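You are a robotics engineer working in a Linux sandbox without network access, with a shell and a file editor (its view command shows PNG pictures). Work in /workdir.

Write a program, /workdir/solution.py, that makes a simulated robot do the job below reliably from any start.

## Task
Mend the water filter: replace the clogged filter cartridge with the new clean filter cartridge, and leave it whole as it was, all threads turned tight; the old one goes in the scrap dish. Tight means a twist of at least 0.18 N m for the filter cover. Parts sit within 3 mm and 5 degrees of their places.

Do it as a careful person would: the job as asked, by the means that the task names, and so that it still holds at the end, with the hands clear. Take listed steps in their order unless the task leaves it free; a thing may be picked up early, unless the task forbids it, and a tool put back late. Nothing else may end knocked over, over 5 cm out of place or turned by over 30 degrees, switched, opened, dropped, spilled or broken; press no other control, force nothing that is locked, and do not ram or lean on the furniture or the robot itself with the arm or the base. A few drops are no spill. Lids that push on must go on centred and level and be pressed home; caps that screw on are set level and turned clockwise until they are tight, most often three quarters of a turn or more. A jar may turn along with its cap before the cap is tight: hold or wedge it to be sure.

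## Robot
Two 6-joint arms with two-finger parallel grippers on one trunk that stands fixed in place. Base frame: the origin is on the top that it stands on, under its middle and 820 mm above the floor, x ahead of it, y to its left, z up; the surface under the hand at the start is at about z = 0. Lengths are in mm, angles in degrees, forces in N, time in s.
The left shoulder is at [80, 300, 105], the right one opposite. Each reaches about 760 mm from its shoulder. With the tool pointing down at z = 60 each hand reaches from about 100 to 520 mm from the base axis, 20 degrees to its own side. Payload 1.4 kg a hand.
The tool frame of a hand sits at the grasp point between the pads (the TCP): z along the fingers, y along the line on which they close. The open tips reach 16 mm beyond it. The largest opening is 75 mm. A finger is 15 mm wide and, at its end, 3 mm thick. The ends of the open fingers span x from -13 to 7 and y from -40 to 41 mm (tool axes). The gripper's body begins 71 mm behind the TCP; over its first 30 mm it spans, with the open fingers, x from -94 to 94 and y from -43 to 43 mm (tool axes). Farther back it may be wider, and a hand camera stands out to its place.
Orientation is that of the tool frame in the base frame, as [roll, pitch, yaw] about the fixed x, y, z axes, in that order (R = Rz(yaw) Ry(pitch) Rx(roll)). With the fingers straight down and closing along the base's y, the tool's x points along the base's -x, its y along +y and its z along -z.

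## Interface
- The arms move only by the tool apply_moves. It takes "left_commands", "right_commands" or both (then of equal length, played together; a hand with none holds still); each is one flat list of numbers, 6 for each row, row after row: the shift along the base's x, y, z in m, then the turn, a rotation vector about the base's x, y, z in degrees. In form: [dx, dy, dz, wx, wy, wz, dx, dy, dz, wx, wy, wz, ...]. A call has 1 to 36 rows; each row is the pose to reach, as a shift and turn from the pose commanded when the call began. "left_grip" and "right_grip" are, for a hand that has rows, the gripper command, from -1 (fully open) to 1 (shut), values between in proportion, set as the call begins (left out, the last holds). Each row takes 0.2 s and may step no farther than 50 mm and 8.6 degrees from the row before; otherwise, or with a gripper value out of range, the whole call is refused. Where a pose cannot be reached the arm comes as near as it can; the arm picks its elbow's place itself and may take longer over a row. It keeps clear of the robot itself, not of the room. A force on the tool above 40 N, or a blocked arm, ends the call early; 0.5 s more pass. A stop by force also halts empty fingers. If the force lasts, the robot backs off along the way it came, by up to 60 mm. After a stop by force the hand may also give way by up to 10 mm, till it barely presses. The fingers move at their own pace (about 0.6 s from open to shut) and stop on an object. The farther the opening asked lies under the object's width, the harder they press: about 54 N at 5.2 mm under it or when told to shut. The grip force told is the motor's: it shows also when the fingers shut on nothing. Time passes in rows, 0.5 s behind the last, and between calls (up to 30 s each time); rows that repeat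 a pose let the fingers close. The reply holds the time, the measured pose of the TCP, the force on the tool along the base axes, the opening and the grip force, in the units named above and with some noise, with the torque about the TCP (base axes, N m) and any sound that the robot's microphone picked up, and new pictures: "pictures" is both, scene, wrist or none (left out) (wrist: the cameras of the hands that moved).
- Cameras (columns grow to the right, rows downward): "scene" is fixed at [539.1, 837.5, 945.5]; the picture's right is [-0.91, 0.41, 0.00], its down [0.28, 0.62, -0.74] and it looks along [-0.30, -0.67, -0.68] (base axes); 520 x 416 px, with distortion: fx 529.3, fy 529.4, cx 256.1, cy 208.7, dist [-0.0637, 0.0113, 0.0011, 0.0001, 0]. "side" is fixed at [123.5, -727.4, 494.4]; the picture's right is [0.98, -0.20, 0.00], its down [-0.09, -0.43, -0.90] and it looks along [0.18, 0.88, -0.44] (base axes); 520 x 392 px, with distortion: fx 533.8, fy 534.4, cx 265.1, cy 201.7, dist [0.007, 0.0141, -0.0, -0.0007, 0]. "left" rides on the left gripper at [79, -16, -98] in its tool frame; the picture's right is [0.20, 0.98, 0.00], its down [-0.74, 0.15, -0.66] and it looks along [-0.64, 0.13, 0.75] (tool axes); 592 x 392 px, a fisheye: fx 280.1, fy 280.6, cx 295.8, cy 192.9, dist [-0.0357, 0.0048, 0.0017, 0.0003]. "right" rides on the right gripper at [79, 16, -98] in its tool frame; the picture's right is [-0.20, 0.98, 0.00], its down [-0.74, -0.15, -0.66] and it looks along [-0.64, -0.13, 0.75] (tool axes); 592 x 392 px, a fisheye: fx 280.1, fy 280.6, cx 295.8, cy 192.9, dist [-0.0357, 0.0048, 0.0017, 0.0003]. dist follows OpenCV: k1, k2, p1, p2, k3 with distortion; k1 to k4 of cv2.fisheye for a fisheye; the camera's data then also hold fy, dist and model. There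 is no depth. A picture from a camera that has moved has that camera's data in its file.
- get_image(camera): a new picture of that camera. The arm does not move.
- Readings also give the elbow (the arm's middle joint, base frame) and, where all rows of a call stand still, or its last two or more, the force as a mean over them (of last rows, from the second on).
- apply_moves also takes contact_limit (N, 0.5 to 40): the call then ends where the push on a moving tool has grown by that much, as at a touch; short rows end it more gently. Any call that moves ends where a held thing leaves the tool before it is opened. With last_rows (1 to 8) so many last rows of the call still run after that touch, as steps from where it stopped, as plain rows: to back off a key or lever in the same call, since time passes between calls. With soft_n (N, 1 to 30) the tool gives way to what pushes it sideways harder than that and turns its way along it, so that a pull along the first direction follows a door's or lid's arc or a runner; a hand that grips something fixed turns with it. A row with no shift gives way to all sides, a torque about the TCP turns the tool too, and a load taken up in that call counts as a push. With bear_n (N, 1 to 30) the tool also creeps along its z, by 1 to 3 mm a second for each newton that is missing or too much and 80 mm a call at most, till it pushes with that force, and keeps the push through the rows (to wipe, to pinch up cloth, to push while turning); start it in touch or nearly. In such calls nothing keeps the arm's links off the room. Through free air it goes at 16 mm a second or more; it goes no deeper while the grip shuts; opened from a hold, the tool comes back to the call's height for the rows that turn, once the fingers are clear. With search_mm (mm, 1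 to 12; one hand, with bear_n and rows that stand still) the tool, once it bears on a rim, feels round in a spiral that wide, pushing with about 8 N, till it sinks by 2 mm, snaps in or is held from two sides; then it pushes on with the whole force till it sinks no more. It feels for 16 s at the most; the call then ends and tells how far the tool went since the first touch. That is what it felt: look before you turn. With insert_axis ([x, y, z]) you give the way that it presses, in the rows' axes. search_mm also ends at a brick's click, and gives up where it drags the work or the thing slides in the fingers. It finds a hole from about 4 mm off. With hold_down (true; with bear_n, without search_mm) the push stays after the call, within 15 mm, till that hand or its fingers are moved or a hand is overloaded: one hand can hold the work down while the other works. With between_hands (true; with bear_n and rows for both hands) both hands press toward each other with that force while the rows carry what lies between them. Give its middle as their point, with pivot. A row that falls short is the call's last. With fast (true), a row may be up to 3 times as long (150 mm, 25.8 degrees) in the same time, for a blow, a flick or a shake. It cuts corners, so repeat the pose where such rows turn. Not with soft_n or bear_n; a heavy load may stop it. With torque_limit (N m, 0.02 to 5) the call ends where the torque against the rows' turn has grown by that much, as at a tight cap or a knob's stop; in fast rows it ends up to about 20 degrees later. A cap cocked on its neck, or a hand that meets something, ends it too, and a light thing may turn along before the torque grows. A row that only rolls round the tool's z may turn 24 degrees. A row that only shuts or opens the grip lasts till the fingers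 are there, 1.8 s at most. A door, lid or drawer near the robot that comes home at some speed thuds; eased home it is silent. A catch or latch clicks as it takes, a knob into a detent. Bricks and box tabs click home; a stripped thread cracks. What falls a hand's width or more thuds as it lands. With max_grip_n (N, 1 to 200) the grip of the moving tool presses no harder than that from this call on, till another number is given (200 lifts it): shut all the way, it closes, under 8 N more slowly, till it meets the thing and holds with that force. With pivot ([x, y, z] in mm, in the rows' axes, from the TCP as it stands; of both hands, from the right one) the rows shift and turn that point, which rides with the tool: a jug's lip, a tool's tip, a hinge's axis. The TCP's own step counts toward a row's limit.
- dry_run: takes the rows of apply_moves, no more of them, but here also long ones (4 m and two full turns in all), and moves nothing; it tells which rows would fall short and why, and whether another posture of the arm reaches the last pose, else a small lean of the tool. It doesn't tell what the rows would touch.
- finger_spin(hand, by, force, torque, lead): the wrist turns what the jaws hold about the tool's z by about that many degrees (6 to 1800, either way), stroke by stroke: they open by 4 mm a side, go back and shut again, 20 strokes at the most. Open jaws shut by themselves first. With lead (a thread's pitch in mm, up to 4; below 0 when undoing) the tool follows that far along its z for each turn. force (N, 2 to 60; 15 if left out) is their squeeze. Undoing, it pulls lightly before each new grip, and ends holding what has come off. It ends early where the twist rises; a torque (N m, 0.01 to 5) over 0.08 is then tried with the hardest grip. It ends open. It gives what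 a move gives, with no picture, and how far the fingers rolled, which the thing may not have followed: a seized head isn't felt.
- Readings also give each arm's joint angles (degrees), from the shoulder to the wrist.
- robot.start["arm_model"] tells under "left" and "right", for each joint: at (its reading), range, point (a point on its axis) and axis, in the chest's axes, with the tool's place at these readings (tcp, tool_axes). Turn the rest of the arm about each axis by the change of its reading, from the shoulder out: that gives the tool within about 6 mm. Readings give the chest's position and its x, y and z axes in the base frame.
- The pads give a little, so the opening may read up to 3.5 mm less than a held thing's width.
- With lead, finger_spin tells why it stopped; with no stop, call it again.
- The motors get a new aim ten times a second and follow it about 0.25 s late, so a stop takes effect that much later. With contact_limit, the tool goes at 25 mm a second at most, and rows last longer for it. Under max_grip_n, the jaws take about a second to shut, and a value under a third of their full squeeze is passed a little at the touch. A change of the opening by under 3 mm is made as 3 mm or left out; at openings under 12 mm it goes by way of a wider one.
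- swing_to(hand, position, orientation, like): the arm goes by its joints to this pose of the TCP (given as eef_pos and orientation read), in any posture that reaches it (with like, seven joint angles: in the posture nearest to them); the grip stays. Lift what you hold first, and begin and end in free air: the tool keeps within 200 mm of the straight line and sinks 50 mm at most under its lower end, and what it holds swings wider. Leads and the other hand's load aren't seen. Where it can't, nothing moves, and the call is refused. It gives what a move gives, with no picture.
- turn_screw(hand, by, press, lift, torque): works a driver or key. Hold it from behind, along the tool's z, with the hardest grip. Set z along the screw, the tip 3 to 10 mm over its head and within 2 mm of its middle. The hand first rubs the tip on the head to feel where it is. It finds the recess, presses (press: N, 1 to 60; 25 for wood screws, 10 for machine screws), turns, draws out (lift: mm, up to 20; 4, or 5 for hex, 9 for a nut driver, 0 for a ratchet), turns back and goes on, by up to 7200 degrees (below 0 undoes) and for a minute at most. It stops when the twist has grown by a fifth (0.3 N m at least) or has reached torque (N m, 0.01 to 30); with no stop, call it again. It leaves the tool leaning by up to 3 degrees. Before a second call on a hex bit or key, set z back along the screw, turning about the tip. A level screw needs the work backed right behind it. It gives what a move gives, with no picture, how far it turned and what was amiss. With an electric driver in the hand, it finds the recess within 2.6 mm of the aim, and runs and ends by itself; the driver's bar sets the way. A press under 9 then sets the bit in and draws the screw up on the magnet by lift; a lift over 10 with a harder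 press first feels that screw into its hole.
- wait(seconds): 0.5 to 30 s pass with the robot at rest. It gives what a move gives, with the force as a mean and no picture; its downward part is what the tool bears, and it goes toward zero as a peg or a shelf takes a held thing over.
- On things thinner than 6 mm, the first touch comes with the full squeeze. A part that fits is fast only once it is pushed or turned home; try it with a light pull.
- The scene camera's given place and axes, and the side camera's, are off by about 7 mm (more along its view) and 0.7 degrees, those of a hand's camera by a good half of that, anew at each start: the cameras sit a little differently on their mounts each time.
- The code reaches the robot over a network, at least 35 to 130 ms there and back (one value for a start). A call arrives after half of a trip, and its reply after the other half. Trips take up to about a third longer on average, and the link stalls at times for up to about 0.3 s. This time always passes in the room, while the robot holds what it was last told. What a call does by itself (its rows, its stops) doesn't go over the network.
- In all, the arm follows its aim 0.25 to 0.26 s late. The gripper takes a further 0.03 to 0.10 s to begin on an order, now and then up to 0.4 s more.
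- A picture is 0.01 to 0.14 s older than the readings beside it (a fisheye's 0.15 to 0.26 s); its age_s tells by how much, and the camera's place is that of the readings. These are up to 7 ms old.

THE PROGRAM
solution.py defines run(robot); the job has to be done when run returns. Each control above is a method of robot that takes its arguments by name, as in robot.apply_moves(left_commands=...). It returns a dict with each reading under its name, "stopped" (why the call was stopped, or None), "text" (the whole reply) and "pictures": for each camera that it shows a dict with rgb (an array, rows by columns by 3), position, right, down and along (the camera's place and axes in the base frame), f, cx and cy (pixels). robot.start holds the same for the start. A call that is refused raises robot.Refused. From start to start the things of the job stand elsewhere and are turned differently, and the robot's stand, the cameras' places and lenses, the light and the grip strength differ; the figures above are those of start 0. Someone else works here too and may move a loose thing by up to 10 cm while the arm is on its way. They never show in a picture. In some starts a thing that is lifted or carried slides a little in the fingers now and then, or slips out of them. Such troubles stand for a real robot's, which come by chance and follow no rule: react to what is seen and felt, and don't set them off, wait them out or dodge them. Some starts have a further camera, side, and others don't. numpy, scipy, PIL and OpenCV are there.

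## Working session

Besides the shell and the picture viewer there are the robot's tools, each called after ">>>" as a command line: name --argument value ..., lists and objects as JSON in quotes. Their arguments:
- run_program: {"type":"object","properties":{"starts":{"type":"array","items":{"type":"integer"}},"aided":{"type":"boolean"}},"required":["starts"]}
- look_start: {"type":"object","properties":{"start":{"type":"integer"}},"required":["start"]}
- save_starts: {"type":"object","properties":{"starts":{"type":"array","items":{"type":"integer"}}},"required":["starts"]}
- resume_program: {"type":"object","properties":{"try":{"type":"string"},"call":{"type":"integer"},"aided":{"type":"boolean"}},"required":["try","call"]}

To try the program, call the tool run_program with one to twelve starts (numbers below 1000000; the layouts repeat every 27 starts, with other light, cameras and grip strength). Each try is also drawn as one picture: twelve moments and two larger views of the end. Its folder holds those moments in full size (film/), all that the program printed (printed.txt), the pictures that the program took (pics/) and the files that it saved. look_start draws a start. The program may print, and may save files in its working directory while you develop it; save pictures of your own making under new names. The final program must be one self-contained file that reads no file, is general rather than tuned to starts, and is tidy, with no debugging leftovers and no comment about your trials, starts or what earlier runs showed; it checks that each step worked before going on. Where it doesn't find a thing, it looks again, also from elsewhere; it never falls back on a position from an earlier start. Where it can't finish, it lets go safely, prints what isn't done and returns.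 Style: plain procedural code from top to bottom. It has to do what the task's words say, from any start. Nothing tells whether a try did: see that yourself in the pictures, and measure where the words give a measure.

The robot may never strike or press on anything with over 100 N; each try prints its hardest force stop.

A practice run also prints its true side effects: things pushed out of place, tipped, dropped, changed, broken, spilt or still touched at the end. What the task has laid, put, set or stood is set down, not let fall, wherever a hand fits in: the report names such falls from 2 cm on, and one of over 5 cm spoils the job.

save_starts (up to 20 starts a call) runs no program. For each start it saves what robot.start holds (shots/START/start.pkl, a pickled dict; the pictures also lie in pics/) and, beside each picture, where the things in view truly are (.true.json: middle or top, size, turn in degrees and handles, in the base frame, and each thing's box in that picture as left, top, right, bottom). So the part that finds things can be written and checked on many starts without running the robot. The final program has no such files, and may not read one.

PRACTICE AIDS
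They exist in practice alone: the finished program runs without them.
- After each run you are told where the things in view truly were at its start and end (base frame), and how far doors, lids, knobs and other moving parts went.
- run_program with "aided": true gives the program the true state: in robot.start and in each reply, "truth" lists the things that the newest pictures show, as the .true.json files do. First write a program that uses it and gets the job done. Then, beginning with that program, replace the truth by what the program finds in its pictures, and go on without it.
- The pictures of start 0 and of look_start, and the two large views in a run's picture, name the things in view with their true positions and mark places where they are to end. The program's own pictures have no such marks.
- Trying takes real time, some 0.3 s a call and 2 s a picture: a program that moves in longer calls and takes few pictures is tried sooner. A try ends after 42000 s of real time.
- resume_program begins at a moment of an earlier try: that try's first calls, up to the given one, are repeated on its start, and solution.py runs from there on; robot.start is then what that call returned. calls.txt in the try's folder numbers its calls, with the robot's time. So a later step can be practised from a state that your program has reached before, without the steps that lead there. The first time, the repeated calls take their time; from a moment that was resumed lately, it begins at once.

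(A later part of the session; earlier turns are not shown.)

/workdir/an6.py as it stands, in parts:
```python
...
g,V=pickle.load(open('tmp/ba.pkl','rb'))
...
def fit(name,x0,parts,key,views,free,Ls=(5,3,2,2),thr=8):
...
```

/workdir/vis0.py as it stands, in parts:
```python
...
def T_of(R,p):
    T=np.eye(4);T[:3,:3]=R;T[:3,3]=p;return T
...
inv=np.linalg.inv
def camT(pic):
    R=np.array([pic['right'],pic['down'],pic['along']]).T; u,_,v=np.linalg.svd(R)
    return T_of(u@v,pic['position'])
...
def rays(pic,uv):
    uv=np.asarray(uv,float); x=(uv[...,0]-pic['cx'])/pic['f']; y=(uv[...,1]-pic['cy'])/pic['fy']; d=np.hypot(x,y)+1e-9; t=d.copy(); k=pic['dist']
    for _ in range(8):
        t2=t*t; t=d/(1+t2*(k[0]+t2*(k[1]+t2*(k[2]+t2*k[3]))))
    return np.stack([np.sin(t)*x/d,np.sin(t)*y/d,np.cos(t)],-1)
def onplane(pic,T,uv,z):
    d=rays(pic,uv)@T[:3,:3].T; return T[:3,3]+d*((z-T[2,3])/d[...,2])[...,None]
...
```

View /workdir/tmp/v.png

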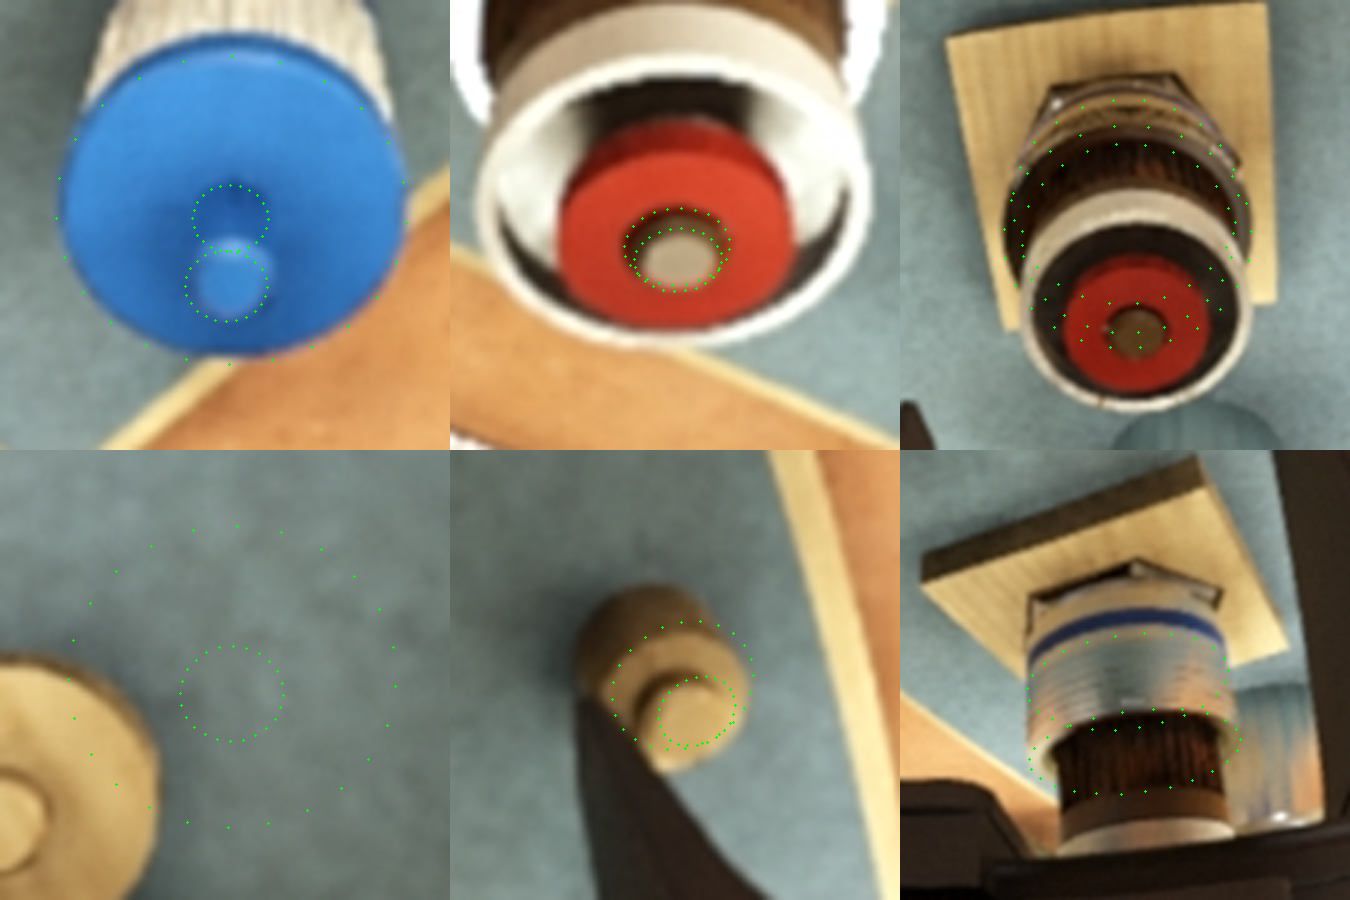

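```bash
cd /workdir; sed -i "/^fit(/d; /^# overlays/,\$d" an6.py; cat >> an6.py <<'E'
p=onplane(V[16]['pic'],V[16]['T'],[210,132],22); print(p)
fit('peg L',[p[0],p[1],15,22,12],[(2,3,'far'),(2,4,'near')],'warm',[0,1,12,13,14,15,16,17,18,20,24],[0,1,2,3],Ls=(10,5,3,2))
from PIL import Image
v=pickle.load(open('runs/010_start4/f0.pkl','rb')); pic=v['pic']; r=v['r']
M=inv(T_of(Rot.from_euler('xyz',r['right_orientation'],degrees=True).as_matrix(),r['right_eef_pos']))@camT(pic)
M[:3,3]+=np.array([7,0,15])-[6.53,0,14.28]
m=(cv2.resize(pic['rgb'].max(2),None,fx=4,fy=4,interpolation=cv2.INTER_CUBIC)<115).astype(np.uint8)
cs,_=cv2.findContours(m,cv2.RETR_EXTERNAL,cv2.CHAIN_APPROX_NONE); c=max(cs,key=len)
a=(cv2.approxPolyDP(c,2.0,True)[:,0]+.5)/4-.5
def lift(uv,ax,val):
    d=rays(pic,uv)@M[:3,:3].T; return M[:3,3]+d*(val-M[ax,3])/d[ax]
for u in a:
    if 125<u[0]<500 and 130<u[1]<340: print(u.round(1),'x7:',lift(u,0,7).round(1),'yin:',lift(u,1,-37.5 if u[0]<300 else 37.5).round(1))
E
python3 an6.py
```

```text
mat [ -99.16   88.84 -197.77  340.73   39.31   43.29] 22.74450931714805
[ -27.20800023 -162.54359602   22.        ]
peg L [ -25.06 -163.78   14.87   20.34   12.  ] 823 0.22
[479.9 238.6] x7: [  7.   64.2 -50. ] yin: [ 48.1  37.5 -77.1]
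[478.1 234.9] x7: [  7.   64.3 -48.3] yin: [ 48.1  37.5 -76.4]
[477.9 228.4] x7: [  7.   65.4 -45.6] yin: [ 48.9  37.5 -75.7]
[480.4 225.9] x7: [  7.   66.9 -44.8] yin: [ 49.8  37.5 -76.1]
[483.6 225.4] x7: [  7.   68.3 -45. ] yin: [ 50.6  37.5 -76.7]
[484.6 224.1] x7: [  7.   69.  -44.5] yin: [ 51.   37.5 -76.8]
[469.4 197.1] x7: [  7.   69.1 -30.3] yin: [ 51.1  37.5 -71.2]
[465.9 193.4] x7: [  7.   68.5 -28. ] yin: [ 50.8  37.5 -70. ]
[462.9 191.6] x7: [  7.   67.7 -26.8] yin: [ 50.3  37.5 -69. ]
[463.6 190.1] x7: [  7.   68.4 -26.1] yin: [ 50.7  37.5 -69.1]
[461.6 188.6] x7: [  7.   67.9 -25.1] yin: [ 50.4  37.5 -68.5]
[462.9 187.4] x7: [  7.   68.8 -24.5] yin: [ 50.9  37.5 -68.7]
[473.6 185.1] x7: [  7.   74.3 -24.3] yin: [ 53.7  37.5 -71.5]
[476.1 185.9] x7: [  7.   75.2 -25. ] yin: [ 54.1  37.5 -72.1]
[477.9 187.4] x7: [  7.   75.6 -26. ] yin: [ 54.3  37.5 -72.7]
[477.4 185.1] x7: [  7.   76.  -24.7] yin: [ 54.5  37.5 -72.4]
[470.6 176.1] x7: [  7.   75.7 -18.8] yin: [ 54.3  37.5 -70.1]
[469.4 175.4] x7: [  7.   75.4 -18.2] yin: [ 54.2  37.5 -69.8]
[465.4 175.9] x7: [  7.   73.3 -18.1] yin: [ 53.2  37.5 -68.7]
[456.9 172.6] x7: [  7.   70.4 -15.2] yin: [ 51.8  37.5 -66. ]
[445.1 173.4] x7: [  7.   64.8 -14.5] yin: [ 48.5  37.5 -61.9]
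[430.4 178.9] x7: [  7.   57.  -16.5] yin: [ 42.3  37.5 -55.9]
[423.9 183.6] x7: [  7.   53.2 -18.6] yin: [ 38.4  37.5 -52.7]
[420.6 183.9] x7: [  7.   51.8 -18.5] yin: [ 36.7  37.5 -50.9]
[415.9 187.4] x7: [  7.   49.2 -20. ] yin: [ 33.2  37.5 -48.1]
[414.4 187.6] x7: [  7.   48.5 -20. ] yin: [ 32.3  37.5 -47. ]
[400.1 174.6] x7: [  7.   45.2 -10.9] yin: [ 26.6  37.5 -34.4]
[395.9 167.9] x7: [ 7.  44.7 -6.1] yin: [ 25.7  37.5 -29.6]
[390.9 163.9] x7: [ 7.  43.3 -2.9] yin: [ 22.9  37.5 -23.6]
[374.6 143.9] x7: [ 7.  40.  14.7] yin: [14.7 37.5  2.8]
[372.6 143.6] x7: [ 7.  39.1 15.1] yin: [12.1 37.5  7.2]
[370.1 145.4] x7: [ 7.  37.5 13.9] yin: [ 7.1 37.5 13.7]
[371.1 162.9] x7: [ 7.  34.9 -0.1] yin: [-3.2 37.5 13.6]
[372.4 164.9] x7: [ 7.  35.2 -1.6] yin: [-2.2 37.5 10.5]
[372.6 170.6] x7: [ 7.  34.4 -5.6] yin: [-5.7 37.5 10.5]
[374.9 179.6] x7: [  7.   34.  -11.6] yin: [-7.4 37.5  5.4]
[375.1 185.4] x7: [  7.   33.4 -15.2] yin: [-10.9  37.5   5.2]
[376.1 186.9] x7: [  7.   33.6 -16.1] yin: [-9.8 37.5  2.8]
[378.9 205.1] x7: [  7.   32.4 -26.3] yin: [-16.3  37.5  -3.4]
[380.9 212.1] x7: [  7.   32.4 -29.9] yin: [-16.5  37.5  -8. ]
[380.9 215.9] x7: [  7.   32.  -31.7] yin: [-19.   37.5  -8.1]
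[382.1 218.1] x7: [  7.   32.2 -32.9] yin: [-17.6  37.5 -10.9]
[382.1 221.6] x7: [  7.   31.9 -34.5] yin: [-19.9  37.5 -11.1]
[383.1 223.4] x7: [  7.   32.1 -35.3] yin: [-18.8  37.5 -13.2]
[383.1 226.6] x7: [  7.   31.7 -36.8] yin: [-20.8  37.5 -13.4]
[384.1 228.1] x7: [  7.   31.9 -37.5] yin: [-19.5  37.5 -15.5]
[384.1 232.6] x7: [  7.   31.5 -39.5] yin: [-22.3  37.5 -15.9]
[385.1 233.9] x7: [  7.   31.7 -40.1] yin: [-20.8  37.5 -18. ]
[385.1 237.9] x7: [  7.   31.4 -41.7] yin: [-23.3  37.5 -18.4]
[386.1 239.6] x7: [  7.   31.5 -42.5] yin: [-22.1  37.5 -20.4]
[387.9 253.6] x7: [  7.   30.9 -48.2] yin: [-26.4  37.5 -25.3]
[389.6 260.1] x7: [  7.   31.  -50.7] yin: [-26.1  37.5 -29.3]
[389.6 263.9] x7: [  7.   30.7 -52.1] yin: [-28.2  37.5 -29.9]
[390.6 265.9] x7: [  7.   30.9 -52.9] yin: [-27.   37.5 -31.8]
[392.4 292.1] x7: [  7.   29.6 -62. ] yin: [-37.3  37.5 -40. ]
[393.1 292.9] x7: [  7.   29.8 -62.3] yin: [-35.8  37.5 -41.2]
[392.9 294.4] x7: [  7.   29.6 -62.8] yin: [-37.2  37.5 -41.3]
[394.4 295.1] x7: [  7.   30.  -63.1] yin: [-33.9  37.5 -43.4]
[397.6 317.1] x7: [  7.   29.6 -70.1] yin: [-36.9  37.5 -53.3]
[397.9 324.9] x7: [  7.   29.3 -72.5] yin: [-40.   37.5 -55.9]
[396.9 326.1] x7: [  7.   29.  -72.8] yin: [-43.2  37.5 -55.3]
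[393.9 326.6] x7: [  7.   28.1 -72.8] yin: [-52.1  37.5 -52.2]
[392.1 325.9] x7: [  7.   27.7 -72.5] yin: [-57.3  37.5 -49.8]
[392.9 324.1] x7: [  7.  28. -72.] yin: [-53.8  37.5 -50.1]
[392.9 319.9] x7: [  7.   28.2 -70.7] yin: [-51.4  37.5 -48.7]
[392.1 319.1] x7: [  7.   28.  -70.4] yin: [-53.4  37.5 -47.5]
[391.9 312.1] x7: [  7.   28.3 -68.3] yin: [-50.1  37.5 -44.9]
[391.1 311.4] x7: [  7.   28.2 -68. ] yin: [-52.   37.5 -43.6]
[390.4 306.4] x7: [  7.   28.2 -66.4] yin: [-51.3  37.5 -41. ]
[391.9 304.1] x7: [  7.   28.8 -65.8] yin: [-45.4  37.5 -42.5]
[391.1 295.6] x7: [  7.  29. -63.] yin: [-42.7  37.5 -39.1]
[392.4 294.1] x7: [  7.   29.5 -62.6] yin: [-38.4  37.5 -40.5]
[391.9 292.9] x7: [  7.   29.4 -62.2] yin: [-39.   37.5 -39.5]
[389.9 291.9] x7: [  7.   28.9 -61.8] yin: [-44.   37.5 -36.3]
[388.4 292.6] x7: [  7.   28.4 -61.9] yin: [-49.   37.5 -34.1]
[388.9 294.1] x7: [  7.   28.5 -62.4] yin: [-48.4  37.5 -35.3]
[381.9 293.9] x7: [  7.   26.5 -61.9] yin: [-74.2  37.5 -21.6]
[379.6 295.1] x7: [  7.   25.8 -62.2] yin: [-86.1  37.5 -16.3]
[379.6 292.1] x7: [  7.   25.9 -61.2] yin: [-83.3  37.5 -15.5]
[377.9 293.4] x7: [  7.   25.4 -61.5] yin: [-93.9  37.5 -10.9]
[371.9 292.4] x7: [  7.   23.7 -60.9] yin: [-134.6   37.5   11.4]
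[369.9 293.1] x7: [  7.   23.1 -61. ] yin: [-154.6   37.5   21.2]
[367.4 292.6] x7: [  7.   22.4 -60.7] yin: [-182.5   37.5   36.5]
[365.6 294.9] x7: [  7.   21.8 -61.4] yin: [-212.7   37.5   49.4]
[363.9 295.1] x7: [  7.   21.3 -61.4] yin: [-244.4   37.5   65.4]
[362.6 292.1] x7: [  7.   21.  -60.3] yin: [-260.9   37.5   78.6]
[358.9 291.1] x7: [  7.   20.  -59.8] yin: [-363.2   37.5  134.8]
[358.4 289.9] x7: [  7.   19.9 -59.3] yin: [-375.4   37.5  144. ]
[357.6 304.1] x7: [  7.   19.1 -64. ] yin: [-509.4   37.5  178. ]
[358.4 313.1] x7: [  7.   19.  -66.9] yin: [-535.4   37.5  166. ]
[359.1 313.9] x7: [  7.   19.2 -67.1] yin: [-493.8   37.5  146.1]
[359.1 321.9] x7: [  7.   18.9 -69.6] yin: [-557.9   37.5  151.9]
[362.9 323.4] x7: [  7.   19.9 -70.2] yin: [-375.2   37.5   76.4]
[364.4 330.9] x7: [  7.   20.1 -72.5] yin: [-355.6   37.5   55.1]
[363.9 332.1] x7: [  7.   19.9 -72.9] yin: [-378.2   37.5   60.9]
[361.9 332.9] x7: [  7.   19.3 -73. ] yin: [-469.5   37.5   91.6]
[333.9 336.6] x7: [  7.   11.8 -73. ] yin: [ 403.5   37.5 -209.8]
[323.4 337.1] x7: [  7.    9.  -72.9] yin: [ 283.    37.5 -168.7]
[319.4 338.1] x7: [  7.    7.9 -73.1] yin: [ 257.5   37.5 -159.4]
[302.1 338.9] x7: [  7.    3.2 -72.9] yin: [ 195.2   37.5 -138.2]
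[287.4 317.1] x7: [  7.   -1.1 -65.7] yin: [-144.8  -37.5    1.8]
[281.1 313.9] x7: [  7.   -2.9 -64.5] yin: [-123.1  -37.5   -4.5]
[270.9 313.1] x7: [  7.   -6.1 -64.1] yin: [-95.1 -37.5 -16.3]
[243.9 313.9] x7: [  7.  -14.5 -63.9] yin: [-47.1 -37.5 -38.6]
[242.9 312.9] x7: [  7.  -14.9 -63.6] yin: [-45.7 -37.5 -38.6]
[241.9 309.4] x7: [  7.  -15.4 -62.4] yin: [-43.9 -37.5 -37.4]
[241.9 300.1] x7: [  7.  -15.7 -59. ] yin: [-42.5 -37.5 -32.5]
[239.6 288.9] x7: [  7.  -17.  -54.8] yin: [-37.8 -37.5 -28.2]
[238.9 275.9] x7: [  7.  -17.9 -49.7] yin: [-34.7 -37.5 -22. ]
[238.1 274.9] x7: [  7.  -18.2 -49.3] yin: [-33.6 -37.5 -22.1]
[235.1 238.9] x7: [  7.  -21.7 -33. ] yin: [-23.2 -37.5  -6.2]
[233.9 231.1] x7: [  7.  -22.9 -29. ] yin: [-20.1 -37.5  -3.4]
[233.6 220.6] x7: [  7.  -24.  -23.3] yin: [-17.5 -37.5   1.8]
[232.1 213.9] x7: [  7.  -25.3 -19.2] yin: [-14.3 -37.5   3.7]
[232.1 208.1] x7: [  7.  -26.  -15.7] yin: [-12.9 -37.5   6.7]
[231.1 205.1] x7: [  7.  -26.8 -13.8] yin: [-11.1 -37.5   7.2]
[229.4 186.4] x7: [  7.  -30.2  -0.5] yin: [ -4.5 -37.5  14.9]
[223.1 171.6] x7: [  7.  -36.3  12.7] yin: [  5.3 -37.5  15.2]
[220.1 170.1] x7: [  7.  -38.4  14.6] yin: [  8.3 -37.5  12.7]
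[218.1 170.1] x7: [  7.  -39.7  15. ] yin: [  9.9 -37.5  10.6]
[216.1 171.9] x7: [  7.  -40.5  13.7] yin: [ 10.9 -37.5   7.8]
[206.6 187.1] x7: [  7.  -42.9   2.1] yin: [ 13.7 -37.5  -7. ]
[203.1 184.4] x7: [  7.  -45.7   4.9] yin: [ 16.7 -37.5  -8.7]
[202.4 184.6] x7: [  7.  -46.1   4.8] yin: [ 17.1 -37.5  -9.3]
[202.4 187.1] x7: [  7.  -45.5   2.8] yin: [ 16.5 -37.5 -10.3]
[199.4 185.1] x7: [  7.  -47.9   4.9] yin: [ 18.8 -37.5 -11.7]
[201.4 183.6] x7: [  7.  -47.    5.9] yin: [ 17.9 -37.5  -9.7]
[199.1 180.4] x7: [  7.  -49.3   9.1] yin: [ 20.1 -37.5 -10.1]
[200.4 178.4] x7: [  7.  -49.   10.7] yin: [ 19.9 -37.5  -8.5]
[198.6 177.4] x7: [  7.  -50.4  11.9] yin: [ 21.2 -37.5  -9.4]
[197.6 179.4] x7: [  7.  -50.5  10.2] yin: [ 21.2 -37.5 -10.9]
[195.9 179.9] x7: [  7.  -51.6  10.1] yin: [ 22.1 -37.5 -12.3]
[194.6 178.9] x7: [  7.  -52.7  11.2] yin: [ 23.1 -37.5 -12.8]
[194.9 177.1] x7: [  7.  -53.   12.8] yin: [ 23.4 -37.5 -12. ]
[192.6 177.1] x7: [  7.  -54.6  13.3] yin: [ 24.6 -37.5 -13.6]
[190.6 174.9] x7: [  7.  -56.7  15.8] yin: [ 26.2 -37.5 -14.1]
[188.1 174.4] x7: [  7.  -58.7  16.9] yin: [ 27.7 -37.5 -15.6]
[186.4 172.9] x7: [  7.  -60.5  18.7] yin: [ 28.9 -37.5 -16.2]
[184.4 174.1] x7: [  7.  -61.6  17.9] yin: [ 29.6 -37.5 -17.9]
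[181.6 172.4] x7: [  7.  -64.3  20.3] yin: [ 31.3 -37.5 -19. ]
[176.9 171.6] x7: [  7.  -68.4  22.3] yin: [ 33.7 -37.5 -21.6]
[174.6 174.1] x7: [  7.  -69.2  20.1] yin: [ 34.1 -37.5 -23.6]
[170.9 174.1] x7: [  7.  -72.2  21.1] yin: [ 35.7 -37.5 -25.7]
[169.4 173.4] x7: [  7.  -73.8  22.2] yin: [ 36.5 -37.5 -26.2]
[168.6 174.4] x7: [  7.  -74.   21.3] yin: [ 36.6 -37.5 -26.9]
[168.9 175.9] x7: [  7.  -73.1  19.7] yin: [ 36.1 -37.5 -27.2]
[166.9 178.4] x7: [  7.  -73.7  17.5] yin: [ 36.4 -37.5 -28.9]
[160.6 178.9] x7: [  7.  -78.7  18.5] yin: [ 38.7 -37.5 -32.1]
[159.1 181.1] x7: [  7.  -79.   16.4] yin: [ 38.8 -37.5 -33.4]
[155.9 181.4] x7: [  7.  -81.7  17. ] yin: [ 40.  -37.5 -34.9]
[148.4 185.4] x7: [  7.  -86.4  14.5] yin: [ 41.8 -37.5 -39.1]
[147.1 186.9] x7: [  7.  -86.8  13.3] yin: [ 42.  -37.5 -40. ]
[143.1 186.4] x7: [  7.  -90.8  14.7] yin: [ 43.4 -37.5 -41.4]
[139.4 187.6] x7: [  7.  -93.7  14.3] yin: [ 44.4 -37.5 -43.1]
[136.6 190.4] x7: [  7.  -94.8  12.1] yin: [ 44.7 -37.5 -44.8]
[132.9 197.6] x7: [  7.  -94.4   5.6] yin: [ 44.6 -37.5 -47.7]
[133.1 198.6] x7: [  7.  -93.6   4.5] yin: [ 44.3 -37.5 -47.8]
[135.1 198.6] x7: [  7.  -91.7   4.2] yin: [ 43.7 -37.5 -47.2]
[135.6 197.9] x7: [  7.  -91.6   4.8] yin: [ 43.7 -37.5 -46.8]
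[138.9 197.6] x7: [  7.  -88.8   4.4] yin: [ 42.7 -37.5 -45.6]
[144.1 195.4] x7: [  7.  -85.2   5.5] yin: [ 41.4 -37.5 -43.2]
[149.9 194.1] x7: [  7.  -80.8   5.6] yin: [ 39.6 -37.5 -40.7]
[151.1 193.1] x7: [  7.  -80.2   6.3] yin: [ 39.4 -37.5 -39.9]
[154.1 193.1] x7: [  7.  -77.7   5.7] yin: [ 38.3 -37.5 -38.7]
[157.9 191.9] x7: [  7.  -75.2   6.1] yin: [ 37.1 -37.5 -36.8]
[159.1 190.6] x7: [  7.  -74.7   7.1] yin: [ 36.9 -37.5 -35.9]
[161.9 190.6] x7: [  7.  -72.5   6.5] yin: [ 35.8 -37.5 -34.7]
[172.9 186.9] x7: [  7.  -65.5   7.9] yin: [ 32.  -37.5 -28.3]
[180.6 185.1] x7: [  7.  -60.5   8.1] yin: [ 28.9 -37.5 -23.6]
[183.9 179.6] x7: [  7.  -60.   12.6] yin: [ 28.5 -37.5 -20. ]
[184.9 179.1] x7: [  7.  -59.4  12.9] yin: [ 28.2 -37.5 -19.2]
[195.9 197.1] x7: [  7.  -47.1  -4.2] yin: [ 18.1 -37.5 -18.5]
[198.4 202.6] x7: [  7.  -44.5  -8.6] yin: [ 15.4 -37.5 -18.8]
[194.6 209.9] x7: [  7.  -45.1 -13.2] yin: [ 16.1 -37.5 -23.7]
[191.6 212.9] x7: [  7.  -46.2 -14.9] yin: [ 17.2 -37.5 -26.5]
[190.4 213.1] x7: [  7.  -46.9 -15. ] yin: [ 17.8 -37.5 -27.3]
[183.4 209.1] x7: [  7.  -51.9 -11.5] yin: [ 22.4 -37.5 -29.7]
[185.1 211.9] x7: [  7.  -50.2 -13.6] yin: [ 20.9 -37.5 -29.7]
[185.1 213.1] x7: [  7.  -49.9 -14.5] yin: [ 20.7 -37.5 -30.1]
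[186.4 213.9] x7: [  7.  -49.  -15.1] yin: [ 19.9 -37.5 -29.7]
[186.4 216.1] x7: [  7.  -48.5 -16.6] yin: [ 19.4 -37.5 -30.4]
[187.4 217.6] x7: [  7.  -47.6 -17.7] yin: [ 18.6 -37.5 -30.4]
[186.1 219.9] x7: [  7.  -47.9 -19. ] yin: [ 18.8 -37.5 -31.8]
[181.6 216.4] x7: [  7.  -51.2 -16.3] yin: [ 21.9 -37.5 -32.9]
[168.1 210.9] x7: [  7.  -61.1 -11. ] yin: [ 29.3 -37.5 -37.5]
[158.9 210.6] x7: [  7.  -67.5  -9.7] yin: [ 33.2 -37.5 -41.3]
[154.4 212.4] x7: [  7.  -70.1 -10.5] yin: [ 34.6 -37.5 -43.6]
[151.9 214.6] x7: [  7.  -71.1 -11.9] yin: [ 35.1 -37.5 -45.1]
[150.6 217.1] x7: [  7.  -71.2 -13.6] yin: [ 35.2 -37.5 -46.2]
[150.9 218.1] x7: [  7.  -70.7 -14.4] yin: [ 34.9 -37.5 -46.3]
[153.6 215.6] x7: [  7.  -69.6 -12.9] yin: [ 34.3 -37.5 -44.7]
[156.9 214.6] x7: [  7.  -67.6 -12.5] yin: [ 33.2 -37.5 -43.2]
[167.1 214.6] x7: [  7.  -60.7 -13.6] yin: [ 29.  -37.5 -39. ]
[171.4 215.9] x7: [  7.  -57.6 -15. ] yin: [ 26.9 -37.5 -37.6]
[177.1 218.9] x7: [  7.  -53.3 -17.5] yin: [ 23.6 -37.5 -35.8]
[179.1 221.4] x7: [  7.  -51.6 -19.4] yin: [ 22.2 -37.5 -35.7]
[178.4 222.1] x7: [  7.  -51.8 -19.8] yin: [ 22.4 -37.5 -36.3]
[178.9 222.9] x7: [  7.  -51.4 -20.3] yin: [ 22.  -37.5 -36.3]
[177.4 223.6] x7: [  7.  -52.1 -20.7] yin: [ 22.6 -37.5 -37.2]
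[177.4 224.9] x7: [  7.  -51.8 -21.5] yin: [ 22.4 -37.5 -37.6]
[178.6 224.6] x7: [  7.  -51.2 -21.4] yin: [ 21.8 -37.5 -36.9]
[179.1 223.1] x7: [  7.  -51.2 -20.5] yin: [ 21.8 -37.5 -36.2]
[181.1 223.6] x7: [  7.  -49.9 -21. ] yin: [ 20.7 -37.5 -35.4]
[181.9 224.6] x7: [  7.  -49.3 -21.7] yin: [ 20.1 -37.5 -35.4]
[170.6 241.4] x7: [  7.  -52.2 -30.9] yin: [ 22.7 -37.5 -45.3]
[156.1 260.4] x7: [  7.  -56.5 -40.6] yin: [ 26.1 -37.5 -55.6]
[152.9 265.4] x7: [  7.  -57.3 -43.1] yin: [ 26.7 -37.5 -57.9]
[152.6 267.1] x7: [  7.  -57.1 -44. ] yin: [ 26.5 -37.5 -58.5]
[148.6 271.6] x7: [  7.  -58.5 -46.2] yin: [ 27.5 -37.5 -60.8]
[140.4 272.1] x7: [  7.  -63.1 -46.4] yin: [ 30.6 -37.5 -63.1]
[143.1 274.4] x7: [  7.  -61.  -47.5] yin: [ 29.2 -37.5 -62.9]
[144.1 276.1] x7: [  7.  -60.1 -48.4] yin: [ 28.6 -37.5 -63.1]
[144.1 278.4] x7: [  7.  -59.7 -49.5] yin: [ 28.3 -37.5 -63.7]
[138.1 295.6] x7: [  7.  -59.8 -57.6] yin: [ 28.4 -37.5 -69.5]
[136.4 297.4] x7: [  7.  -60.4 -58.4] yin: [ 28.9 -37.5 -70.3]
[133.6 308.9] x7: [  7.  -60.  -63.6] yin: [ 28.5 -37.5 -73.8]
[131.4 310.6] x7: [  7.  -60.9 -64.4] yin: [ 29.2 -37.5 -74.7]
[132.9 311.6] x7: [  7.  -59.9 -64.8] yin: [ 28.5 -37.5 -74.6]
[131.9 316.1] x7: [  7.  -59.8 -66.7] yin: [ 28.4 -37.5 -75.9]
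[130.1 316.9] x7: [  7.  -60.6 -67.1] yin: [ 28.9 -37.5 -76.5]
[131.4 329.1] x7: [  7.  -58.1 -72. ] yin: [ 27.2 -37.5 -79.3]
[133.4 329.6] x7: [  7.  -57.  -72.1] yin: [ 26.4 -37.5 -79.1]
[133.9 328.9] x7: [  7.  -56.9 -71.8] yin: [ 26.3 -37.5 -78.8]
[129.1 323.9] x7: [  7.  -60.  -70.1] yin: [ 28.6 -37.5 -78.4]
[128.9 322.9] x7: [  7.  -60.3 -69.7] yin: [ 28.7 -37.5 -78.2]
[130.1 321.6] x7: [  7.  -59.8 -69.1] yin: [ 28.4 -37.5 -77.6]
[179.4 326.6] x7: [  7.  -36.9 -69. ] yin: [  6.1 -37.5 -68.6]
[182.4 327.9] x7: [  7.  -35.6 -69.4] yin: [  4.3 -37.5 -68.3]
[183.1 330.6] x7: [  7.  -35.1 -70.3] yin: [  3.6 -37.5 -69. ]
[191.1 335.9] x7: [  7.  -31.7 -72. ] yin: [ -1.9 -37.5 -68.8]
[192.9 336.1] x7: [  7. -31. -72.] yin: [ -3.  -37.5 -68.4]
[193.6 337.4] x7: [  7.  -30.6 -72.4] yin: [ -3.7 -37.5 -68.7]
[192.9 338.6] x7: [  7.  -30.8 -72.9] yin: [ -3.3 -37.5 -69.3]
[182.6 338.1] x7: [  7.  -34.7 -73. ] yin: [  3.  -37.5 -71.6]
[168.9 329.1] x7: [  7.  -40.9 -70.2] yin: [ 11.4 -37.5 -71.9]
[161.6 328.4] x7: [  7.  -44.1 -70.2] yin: [ 14.9 -37.5 -73.3]
[161.4 329.4] x7: [  7.  -44.1 -70.6] yin: [ 14.9 -37.5 -73.6]
[174.6 338.6] x7: [  7.  -37.8 -73.5] yin: [  7.4 -37.5 -73.6]
[174.4 339.6] x7: [  7.  -37.8 -73.8] yin: [  7.4 -37.5 -74. ]
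[171.4 339.1] x7: [  7.  -39.  -73.8] yin: [  9.  -37.5 -74.4]
[142.9 327.4] x7: [  7.  -52.7 -70.7] yin: [ 23.1 -37.5 -76.7]
[138.1 326.4] x7: [  7.  -55.1 -70.5] yin: [ 25.  -37.5 -77.4]
[139.6 328.6] x7: [  7.  -54.1 -71.4] yin: [ 24.2 -37.5 -77.7]
[148.9 335.1] x7: [  7.  -49.  -73.4] yin: [ 19.8 -37.5 -77.7]
[454.9 338.4] x7: [  7.   44.2 -80.5] yin: [ 24.8  37.5 -84.8]
[454.9 334.6] x7: [  7.   44.5 -79.4] yin: [ 25.4  37.5 -84.1]
[453.4 331.9] x7: [  7.   44.3 -78.5] yin: [ 24.9  37.5 -83.3]
[453.1 333.6] x7: [  7.   44.1 -79. ] yin: [ 24.5  37.5 -83.6]
[452.4 333.1] x7: [  7.   43.9 -78.8] yin: [ 24.1  37.5 -83.3]
[452.9 328.9] x7: [  7.   44.4 -77.6] yin: [ 25.1  37.5 -82.7]
[452.1 326.6] x7: [  7.   44.3 -76.8] yin: [ 25.   37.5 -82.1]
[449.9 328.6] x7: [  7.   43.5 -77.2] yin: [ 23.3  37.5 -81.9]
[438.6 330.1] x7: [  7.   40.2 -76.8] yin: [ 15.4  37.5 -79.3]
[437.6 328.9] x7: [  7.   40.  -76.3] yin: [ 14.9  37.5 -78.7]
[427.4 328.9] x7: [  7.   37.2 -75.6] yin: [  5.8  37.5 -75.2]
[424.4 326.1] x7: [  7.   36.5 -74.6] yin: [  3.4  37.5 -73.4]
[424.6 315.6] x7: [  7.   37.3 -71.5] yin: [  6.2  37.5 -71.2]
[422.9 314.6] x7: [  7.   36.8 -71. ] yin: [  4.6  37.5 -70.1]
[422.9 312.4] x7: [  7.   37.  -70.4] yin: [  5.2  37.5 -69.7]
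[423.9 312.4] x7: [  7.   37.3 -70.4] yin: [  6.2  37.5 -70.1]
[423.9 309.4] x7: [  7.   37.5 -69.5] yin: [  7.   37.5 -69.5]
[424.9 308.9] x7: [  7.   37.8 -69.4] yin: [  8.1  37.5 -69.8]
[426.6 305.1] x7: [  7.   38.6 -68.4] yin: [ 10.6  37.5 -69.9]
[426.9 302.9] x7: [  7.   38.8 -67.7] yin: [ 11.4  37.5 -69.5]
[429.6 297.9] x7: [  7.   40.  -66.4] yin: [ 14.9  37.5 -69.8]
[430.6 293.6] x7: [  7.   40.7 -65.1] yin: [ 16.7  37.5 -69.5]
[435.6 282.1] x7: [  7.   43.2 -61.7] yin: [ 22.7  37.5 -69.6]
[441.4 279.9] x7: [  7.   45.2 -61.4] yin: [ 26.8  37.5 -71.4]
[448.4 278.9] x7: [  7.   47.5 -61.7] yin: [ 30.7  37.5 -73.6]
[451.1 277.4] x7: [  7.   48.6 -61.4] yin: [ 32.4  37.5 -74.2]
[465.9 274.1] x7: [  7.   53.8 -61.6] yin: [ 39.   37.5 -77.7]
[468.1 272.9] x7: [  7.   54.7 -61.4] yin: [ 40.   37.5 -78. ]
[473.6 271.9] x7: [  7.   56.7 -61.6] yin: [ 42.   37.5 -79.1]
[488.6 267.1] x7: [  7.   62.6 -61.5] yin: [ 46.9  37.5 -81.6]
[489.6 268.9] x7: [  7.   62.7 -62.2] yin: [ 47.   37.5 -81.9]
[479.4 286.9] x7: [  7.   56.6 -67.2] yin: [ 42.   37.5 -82. ]
[486.1 294.9] x7: [  7.   57.9 -70.4] yin: [ 43.2  37.5 -84.2]
[492.9 312.1] x7: [  7.   58.1 -76.4] yin: [ 43.3  37.5 -87.3]
[494.9 309.6] x7: [  7.   59.  -75.9] yin: [ 44.2  37.5 -87.3]
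[494.4 306.4] x7: [  7.   59.3 -74.9] yin: [ 44.3  37.5 -86.8]
[495.9 307.1] x7: [  7.   59.7 -75.3] yin: [ 44.7  37.5 -87.1]
```

```bash
cd /workdir; mkdir -p src
cat > src/1_head.py <<'E'
"""Replace the cartridge of the water filter with the right hand.

The cover is unscrewed and stood aside, the gasket and the strainer are taken off the old cartridge, the cartridges are
swapped, and everything goes back in the reverse order. All places come from the hand's camera.

Lengths are in mm and angles in degrees. Poses are 4 x 4 matrices. Unless said otherwise they are given in the board's
frame: origin on the table under the filter's axis, z up, y along the board towards the end that carries the dish.
"""
import cv2
import numpy as np
from numpy.linalg import inv, norm
from scipy.ndimage import gaussian_filter1d, map_coordinates
from scipy.optimize import least_squares
from scipy.spatial.transform import Rotation

# The work board: mat (x from, x to, y from, y to), socket block (half x, half y, top) and pegs (x, y, radius).
MAT = (-99.2, 88.8, -197.9, 340.7)
MAT_Z = 12.0
BLOCK = (39.3, 43.3, 22.7)
PEGS = ((-25.1, -163.8, 15.0), (-77.3, -93.5, 9.0))

# The filter. Each part's frame has its origin in the middle of its underside.
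HOUSING_TOP, SEAT_Z, RING_RADIUS, RING_Z = 64.0, 30.0, 29.0, 39.3
COVER_RADIUS, COVER_HEIGHT, COVER_SHUT_Z = 32.0, 78.0, 49.0
KNOB_WIDTH, KNOB_HEIGHT = 32.0, 18.0
THREAD_PITCH, THREAD_LENGTH = 3.0, 9.0
CARTRIDGE_RADIUS, CARTRIDGE_HEIGHT, CAP_HEIGHT = 21.0, 60.0, 7.5
STUB_RADIUS, STUB_TOP = 4.5, 76.0
STRAINER_RADIUS, STRAINER_HEIGHT = 21.0, 9.0
GASKET_RADIUS, GASKET_HOLE, GASKET_HEIGHT = 12.5, 5.5, 5.0

# The gripper: how far the fingertips lie beyond the TCP, and the widest opening.
TIP = 15.0
FULL_GAP = 75.0
JOINTS = [0, 1, 3, 4, 5, 6]

ARM = {}
EYE = {}


class Trouble(Exception):
    """A step did not work and could not be put right."""


# ---------------------------------------------------------------- poses

def shift(x=0.0, y=0.0, z=0.0):
    pose = np.eye(4)
    pose[:3, 3] = x, y, z
    return pose


def turn(x=0.0, y=0.0, z=0.0):
    pose = np.eye(4)
    pose[:3, :3] = cv2.Rodrigues(np.radians(np.array([x, y, z], float)))[0]
    return pose


def twist(six):
    return shift(*six[:3]) @ turn(*six[3:6])


def rotation_vector(matrix):
    return Rotation.from_matrix(matrix[:3, :3]).as_rotvec(degrees=True)


def carry_points(pose, points):
    return np.asarray(points, float) @ pose[:3, :3].T + pose[:3, 3]


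def blend(first, last, share):
    """The pose that lies this share of the way from first to last."""
    pose = turn(*share * rotation_vector(last @ first.T @ np.eye(4) if False else last[:3, :3] @ first[:3, :3].T)) @ first
    pose[:3, 3] = first[:3, 3] + share * (last[:3, 3] - first[:3, 3])
    return pose


def lean_of(pose):
    return np.degrees(np.arccos(np.clip(pose[2, 2], -1, 1)))


def wrap(angle, period=360.0):
    return (angle + period / 2) % period - period / 2


E
sed -i 's/rotation_vector(last @ first.T @ np.eye(4) if False else last/rotation_vector(last/' src/1_head.py
cat > src/2_arm.py <<'E'
# ---------------------------------------------------------------- the arm, in its own readings

def set_up_arm(robot):
    model = robot.start["arm_model"]["right"]
    chest = np.array(robot.start["chest position"])
    axes = np.array(model["axis"])[JOINTS]
    left, _, right = np.linalg.svd(np.array(model["tool_axes"]).T)
    tool = shift(*(np.array(model["tcp"]) + chest))
    tool[:3, :3] = left @ right
    ARM.clear()
    ARM.update(at=np.array(model["at"])[JOINTS], range=np.array(model["range"])[JOINTS], tool=tool,
               axes=axes / norm(axes, axis=1)[:, None], points=np.array(model["point"])[JOINTS] + chest,
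               band=np.array([0.35, 1.1, 0.85, 0.75, 0.8, 0.7]), bias=np.zeros(6))
    take_readings(robot.start)
    ARM["command"] = ARM["joints"].copy()


def forward(joints, slopes=False):
    """The tool's pose in the base frame, and if asked its change for each degree of each joint."""
    pose, axes, points = np.eye(4), [], []
    for axis, point, angle in zip(ARM["axes"], ARM["points"], joints - ARM["at"]):
        axes.append(pose[:3, :3] @ axis)
        points.append(pose[:3, :3] @ point + pose[:3, 3])
        link = turn(*axis * angle)
        link[:3, 3] = point - link[:3, :3] @ point
        pose = pose @ link
    pose = pose @ ARM["tool"]
    if not slopes:
        return pose
    return pose, np.vstack([np.radians(np.cross(axes, pose[:3, 3] - np.array(points))).T, np.array(axes).T])


def inverse(pose, joints):
    """The joint angles near the given ones that bring the tool to a pose of the base frame, or None."""
    joints = np.array(joints, float)
    for _ in range(40):
        now, slopes = forward(joints, True)
        error = np.r_[pose[:3, 3] - now[:3, 3], rotation_vector(pose[:3, :3] @ now[:3, :3].T)]
        if norm(error) < 0.005:
            return joints
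        step = np.linalg.solve(slopes.T @ slopes + 1e-4 * np.eye(6), slopes.T @ error)
        joints += step * min(1.0, 20.0 / np.abs(step).max())
    return None


def take_readings(reply):
    pose = shift(*reply["right_eef_pos"])
    pose[:3, :3] = Rotation.from_euler("xyz", reply["right_orientation"], degrees=True).as_matrix()
    read = np.array(reply["right_joint angles"])[JOINTS]
    solved = inverse(pose, read)
    ARM.update(reply=reply, pose=pose, joints=read if solved is None else solved, gap=reply["right_finger_gap"])


def send(robot, commands, **options):
    """Play joint commands as rows. Tells whether all of them ran."""
    commands = list(commands)
    while commands:
        origin, rows = forward(ARM["command"]), []
        for command in commands[:36]:
            pose = forward(command)
            spin = rotation_vector(pose[:3, :3] @ origin[:3, :3].T)
            if norm(spin) > 170:
                break
            rows.append(np.r_[(pose[:3, 3] - origin[:3, 3]) / 1000, spin])
        reply = robot.apply_moves(right_commands=np.ravel(rows).tolist(), **options)
        take_readings(reply)
        ARM["command"], commands = np.array(commands[len(rows) - 1]), commands[len(rows):]
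        if reply["stopped"] or "out of reach" in reply["text"]:
            ARM["command"] = ARM["joints"] + ARM["bias"]
            return False
    return True


def follow(robot, path, free=True, **options):
    """Run the joints through a path, each led by as much as its friction holds it back."""
    track = np.vstack([ARM["joints"], path])
    travel = np.diff(track, axis=0)
    ahead = travel + np.vstack([travel[1:], travel[-1:]])
    side = np.clip(ahead / 0.1, -1, 1)
    if len(side) > 3:
        side[-2:] = np.clip((track[-1] - track[-5]) / 0.2, -1, 1)
    done = send(robot, track[1:] + ARM["bias"] + side * ARM["band"], **options)
    if done and free and len(side) > 3:
        slid = np.abs(track[-1] - track[-5]) > 0.6
        ARM["bias"] += 0.5 * slid * (track[-1] - ARM["joints"])
    return done


def eased(count):
    """Shares of a way for so many rows, with a gentle beginning and end."""
    share = np.arange(1, count + 1) / count
    return share - 0.6 * np.sin(2 * np.pi * share) / (2 * np.pi)


def measure_friction(robot):
    """Swing every joint a little up and down, in free air, to learn how far it trails its command."""
    middle, lags = ARM["joints"] + ARM["bias"] - [0, 1, 1, 3, 0, 0], []
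    for side in (-1, 1, -1, 1):
        first, last = ARM["command"], middle + side * 2.2
        send(robot, [first + share * (last - first) for share in eased(6)])
        lags.append(ARM["command"] - ARM["joints"])
    up, down = (lags[1] + lags[3]) / 2, lags[2]
    ARM["band"] = np.clip((up - down) / 2, 0.1, 2.0)
    ARM["bias"] = (up + down) / 2


def set_gap(robot, gap, force=200):
    """Move the fingers with the joints slack in the middle of their friction."""
    rest = ARM["joints"] + ARM["bias"]
    send(robot, [rest, rest], right_grip=float(np.clip(1 - 2 * gap / FULL_GAP, -1, 1)), max_grip_n=force)


E
cat > build.sh <<'E'
#!/bin/bash
# build.sh [extra files...]: concatenates the parts
cd /workdir; cat src/[0-9]_*.py "$@" > solution.py; python3 -m py_compile solution.py
E
chmod +x build.sh
cat > e2.py <<'E'
import pickle
def run(robot):
    set_up_arm(robot)
    np.set_printoptions(precision=2,suppress=True,linewidth=150)
    def hand(p,yaw,pitch=0): return shift(*p)@turn(z=yaw)@turn(y=180-pitch)
    def go(T):
        A=ARM['pose']; n=int(max(4,norm(T[:3,3]-A[:3,3])/12,norm(rotation_vector(T[:3,:3]@A[:3,:3].T))/4.5)+1); q=ARM['joints']; P=[]
        for s in eased(n): q=inverse(blend(A,T,s),q); P.append(q)
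        ok=follow(robot,P); print('go',ok,'err',ARM['pose'][:3,3]-T[:3,3],ARM['joints']-q,'bias',ARM['bias']); return q
    go(hand((370,-293,140),0)); go(hand((240,-230,155),0))
    measure_friction(robot); print(ARM['band'],ARM['bias'])
    go(hand((240,-230,155),0)); go(hand((200,-200,130),40)); go(hand((200,-200,110),40)); go(hand((200,-200,130),40));go(hand((205,-195,130),40)); go(hand((200,-200,130),120));q0=go(hand((200,-200,130),30))
    rng=np.random.default_rng(0)
    for n,back in ((2,0.7),(4,0.7),(2,1.5),(4,1.5)):
        E=[]
        for k in range(6):
            goal=q0+rng.uniform(-.3,.3,6)
            a=goal+ARM['bias']-(ARM['band']+back); b=goal+ARM['bias']+ARM['band']
            send(robot,[a,a]+[a+(b-a)*s for s in np.arange(1,n+1)/n]); E.append(ARM['joints']-goal)
        print(n,back,np.mean(E,0),np.std(E,0))
    for amp in (1.0,2.0):
        E=[]
        for k in range(6):
            goal=q0+rng.uniform(-.3,.3,6)
            send(robot,[goal+ARM['bias']+(-1)**i*(ARM['band']*(1+amp*s)) for i,s in enumerate(np.linspace(1,-0.3,12))]+[goal+ARM['bias']]); E.append(ARM['joints']-goal)
        print('dither',amp,np.mean(E,0),np.std(E,0))
    set_gap(robot,40); print(ARM['gap'],ARM['reply']['t'])
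E
./build.sh e2.py
```

```text
(no output)
```

>>> run_program --starts '[1]' --aided true

```text
start 1: the program crashed; ended at 32 s after 16 calls; force stops 0; side effects: none; picture: runs/011_start1/film.png
truly, at the start (base frame, mm): clean filter cartridge middle [320.0, -202.0, 50.0], turned -97.0 degrees; filter cover middle [283.0, -89.0, 88.0], turned -97.0 degrees; filter scrap top [273.0, 186.0, 16.0], turned -97.0 degrees; hair dryer switch middle [386.0, 372.0, 48.0], turned to -0.0 degrees (shut 0.0, open 50.0); hair dryer middle [365.0, 341.0, 36.0], turned -97.0 degrees; roller heater switch middle [473.0, 238.0, 28.0], turned to -0.0 degrees (shut 0.0, open 50.0); curling wand cord middle [488.0, -354.0, 49.0]; toothbrush charger middle [504.0, -309.0, 17.0], turned -97.0 degrees; roller heater lid middle [551.0, 304.0, 102.0], turned to -0.0 degrees (shut 0.0, open 95.0); nail lamp button middle [514.0, -185.0, 109.0], slid to -0.0 (shut 0.0, open 3.0); hot roller middle [400.0, 428.0, 30.0], turned 83.0 degrees; roller heater middle [551.0, 304.0, 35.0], turned -97.0 degrees; sprung minus contact middle [443.0, -443.0, 24.0], slid to -0.0 (shut 0.0, open 4.0); rechargeable cell middle [320.0, -420.0, 8.0], turned -77.0 degrees; scrap dish middle [273.0, 186.0, 22.0], turned -97.0 degrees; battery charger middle [456.0, -445.0, 14.0], turned -97.0 degrees
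truly, at the end (base frame, mm): clean filter cartridge middle [320.0, -202.0, 50.0], turned -97.0 degrees; filter cover middle [283.0, -89.0, 88.0], turned -97.0 degrees; filter scrap top [273.0, 186.0, 16.0], turned -97.0 degrees; hair dryer switch middle [386.0, 372.0, 48.0], turned to -0.0 degrees (shut 0.0, open 50.0); hair dryer middle [365.0, 341.0, 36.0], turned -97.0 degrees; roller heater switch middle [473.0, 238.0, 28.0], turned to -0.0 degrees (shut 0.0, open 50.0); roller heater lid middle [551.0, 304.0, 102.0], turned to -0.0 degrees (shut 0.0, open 95.0); hot roller middle [400.0, 428.0, 30.0], turned 83.0 degrees; water filter housing middle [283.0, -89.0, 38.0], turned -97.0 degrees; roller heater middle [551.0, 304.0, 35.0], turned -97.0 degrees; scrap dish middle [273.0, 186.0, 22.0], turned -97.0 degrees; wax heat dial middle [428.0, 92.0, 40.0], turned to 0.0 degrees (shut 0.0, open 140.0); curling wand switch middle [216.0, -406.0, 44.0], turned to -0.0 degrees (shut 0.0, open 50.0); water filter work board middle [287.0, -17.0, 15.0], turned -97.0 degrees; cleaner start button middle [484.0, 509.0, 25.0], slid to -0.0 (shut 0.0, open 3.0); wax warmer middle [515.0, 82.0, 38.0], turned -97.0 degrees
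truly, parts that move: hair dryer switch turns from 0 (shut) to 50 (open) degrees: -0 at the start, -0 to -0 on the way, -0 at the end; roller heater switch turns from 0 (shut) to 50 (open) degrees: -0 at the start, -0 to -0 on the way, -0 at the end; roller heater lid turns from 0 (shut) to 95 (open) degrees: -0 at the start, -0 to -0 on the way, -0 at the end; nail lamp button slides from 0 (shut) to 3 (open) mm: -0 at the start, -0 to -0 on the way, -0 at the end; sprung minus contact slides from 0 (shut) to 4 (open) mm: -0 at the start, -0 to -0 on the way, -0 at the end; curling wand switch turns from 0 (shut) to 50 (open) degrees: -0 at the start, -0 to -0 on the way, -0 at the end; wax heat dial turns from 0 (shut) to 140 (open) degrees: 0 at the start, 0 to 0 on the way, 0 at the end; cleaner start button slides from 0 (shut) to 3 (open) mm: -0 at the start, -0 to -0 on the way, -0 at the end
go True err [ 0.3 -0.3 -2.1] [ 0.05  0.42 -0.   -0.01  0.19 -0.05] bias [ 0.   -0.21  0.    0.   -0.1   0.  ]
go True err [ 1.2 -1.4  1.5] [-0.49 -0.3  -0.17 -0.09 -0.14 -0.6 ] bias [ 0.25 -0.06  0.09  0.05 -0.1   0.3 ]
[0.47 0.79 1.07 0.94 0.85 0.72] [ 0.07 -0.05 -0.21 -0.1  -0.13  0.12]
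go True err [ 0.7 -0.3  0.2] [-0.18  0.2  -0.2   0.09 -0.03  0.02] bias [ 0.16 -0.05 -0.21 -0.15 -0.11  0.11]
go True err [ 0.2  0.5 -1. ] [-0.08  0.2   0.09 -0.18 -0.09  0.32] bias [ 0.2  -0.15 -0.25 -0.06 -0.11 -0.05]
go True err [1.  0.5 2.1] [-0.09 -0.06 -0.48  0.24 -0.02  0.01] bias [ 0.2  -0.15 -0.01 -0.18 -0.11 -0.05]
go True err [ 0.5  0.4 -0.1] [-0.1   0.06 -0.04 -0.11 -0.11  0.  ] bias [ 0.2  -0.15  0.01 -0.12 -0.11 -0.05]
go True err [-1.1  0.1 -1.5] [ 0.23 -0.19  0.49 -0.3  -0.    0.03] bias [ 0.2  -0.06 -0.24 -0.12 -0.11 -0.05]
go True err [-1.6  0.6  1. ] [ 0.39 -0.62  0.12 -0.07 -0.11  0.59] bias [ 0.    0.25 -0.3  -0.09 -0.11 -0.34]
go True err [ 0.  -1.1 -0.7] [-0.22  0.23  0.05  0.11 -0.12 -0.82] bias [ 0.11  0.25 -0.3  -0.09 -0.11  0.06]
Traceback (most recent call last):
  File "solution.py", line 216, in run
    send(robot,[a,a]+[a+(b-a)*s for s in np.arange(1,n+1)/n]); E.append(ARM['joints']-goal)
    ~~~~^^^^^^^^^^^^^^^^^^^^^^^^^^^^^^^^^^^^^^^^^^^^^^^^^^^^^
  File "solution.py", line 150, in send
    reply = robot.apply_moves(right_commands=np.ravel(rows).tolist(), **options)
Refused: row 1 steps farther than a row can; nothing moved
```

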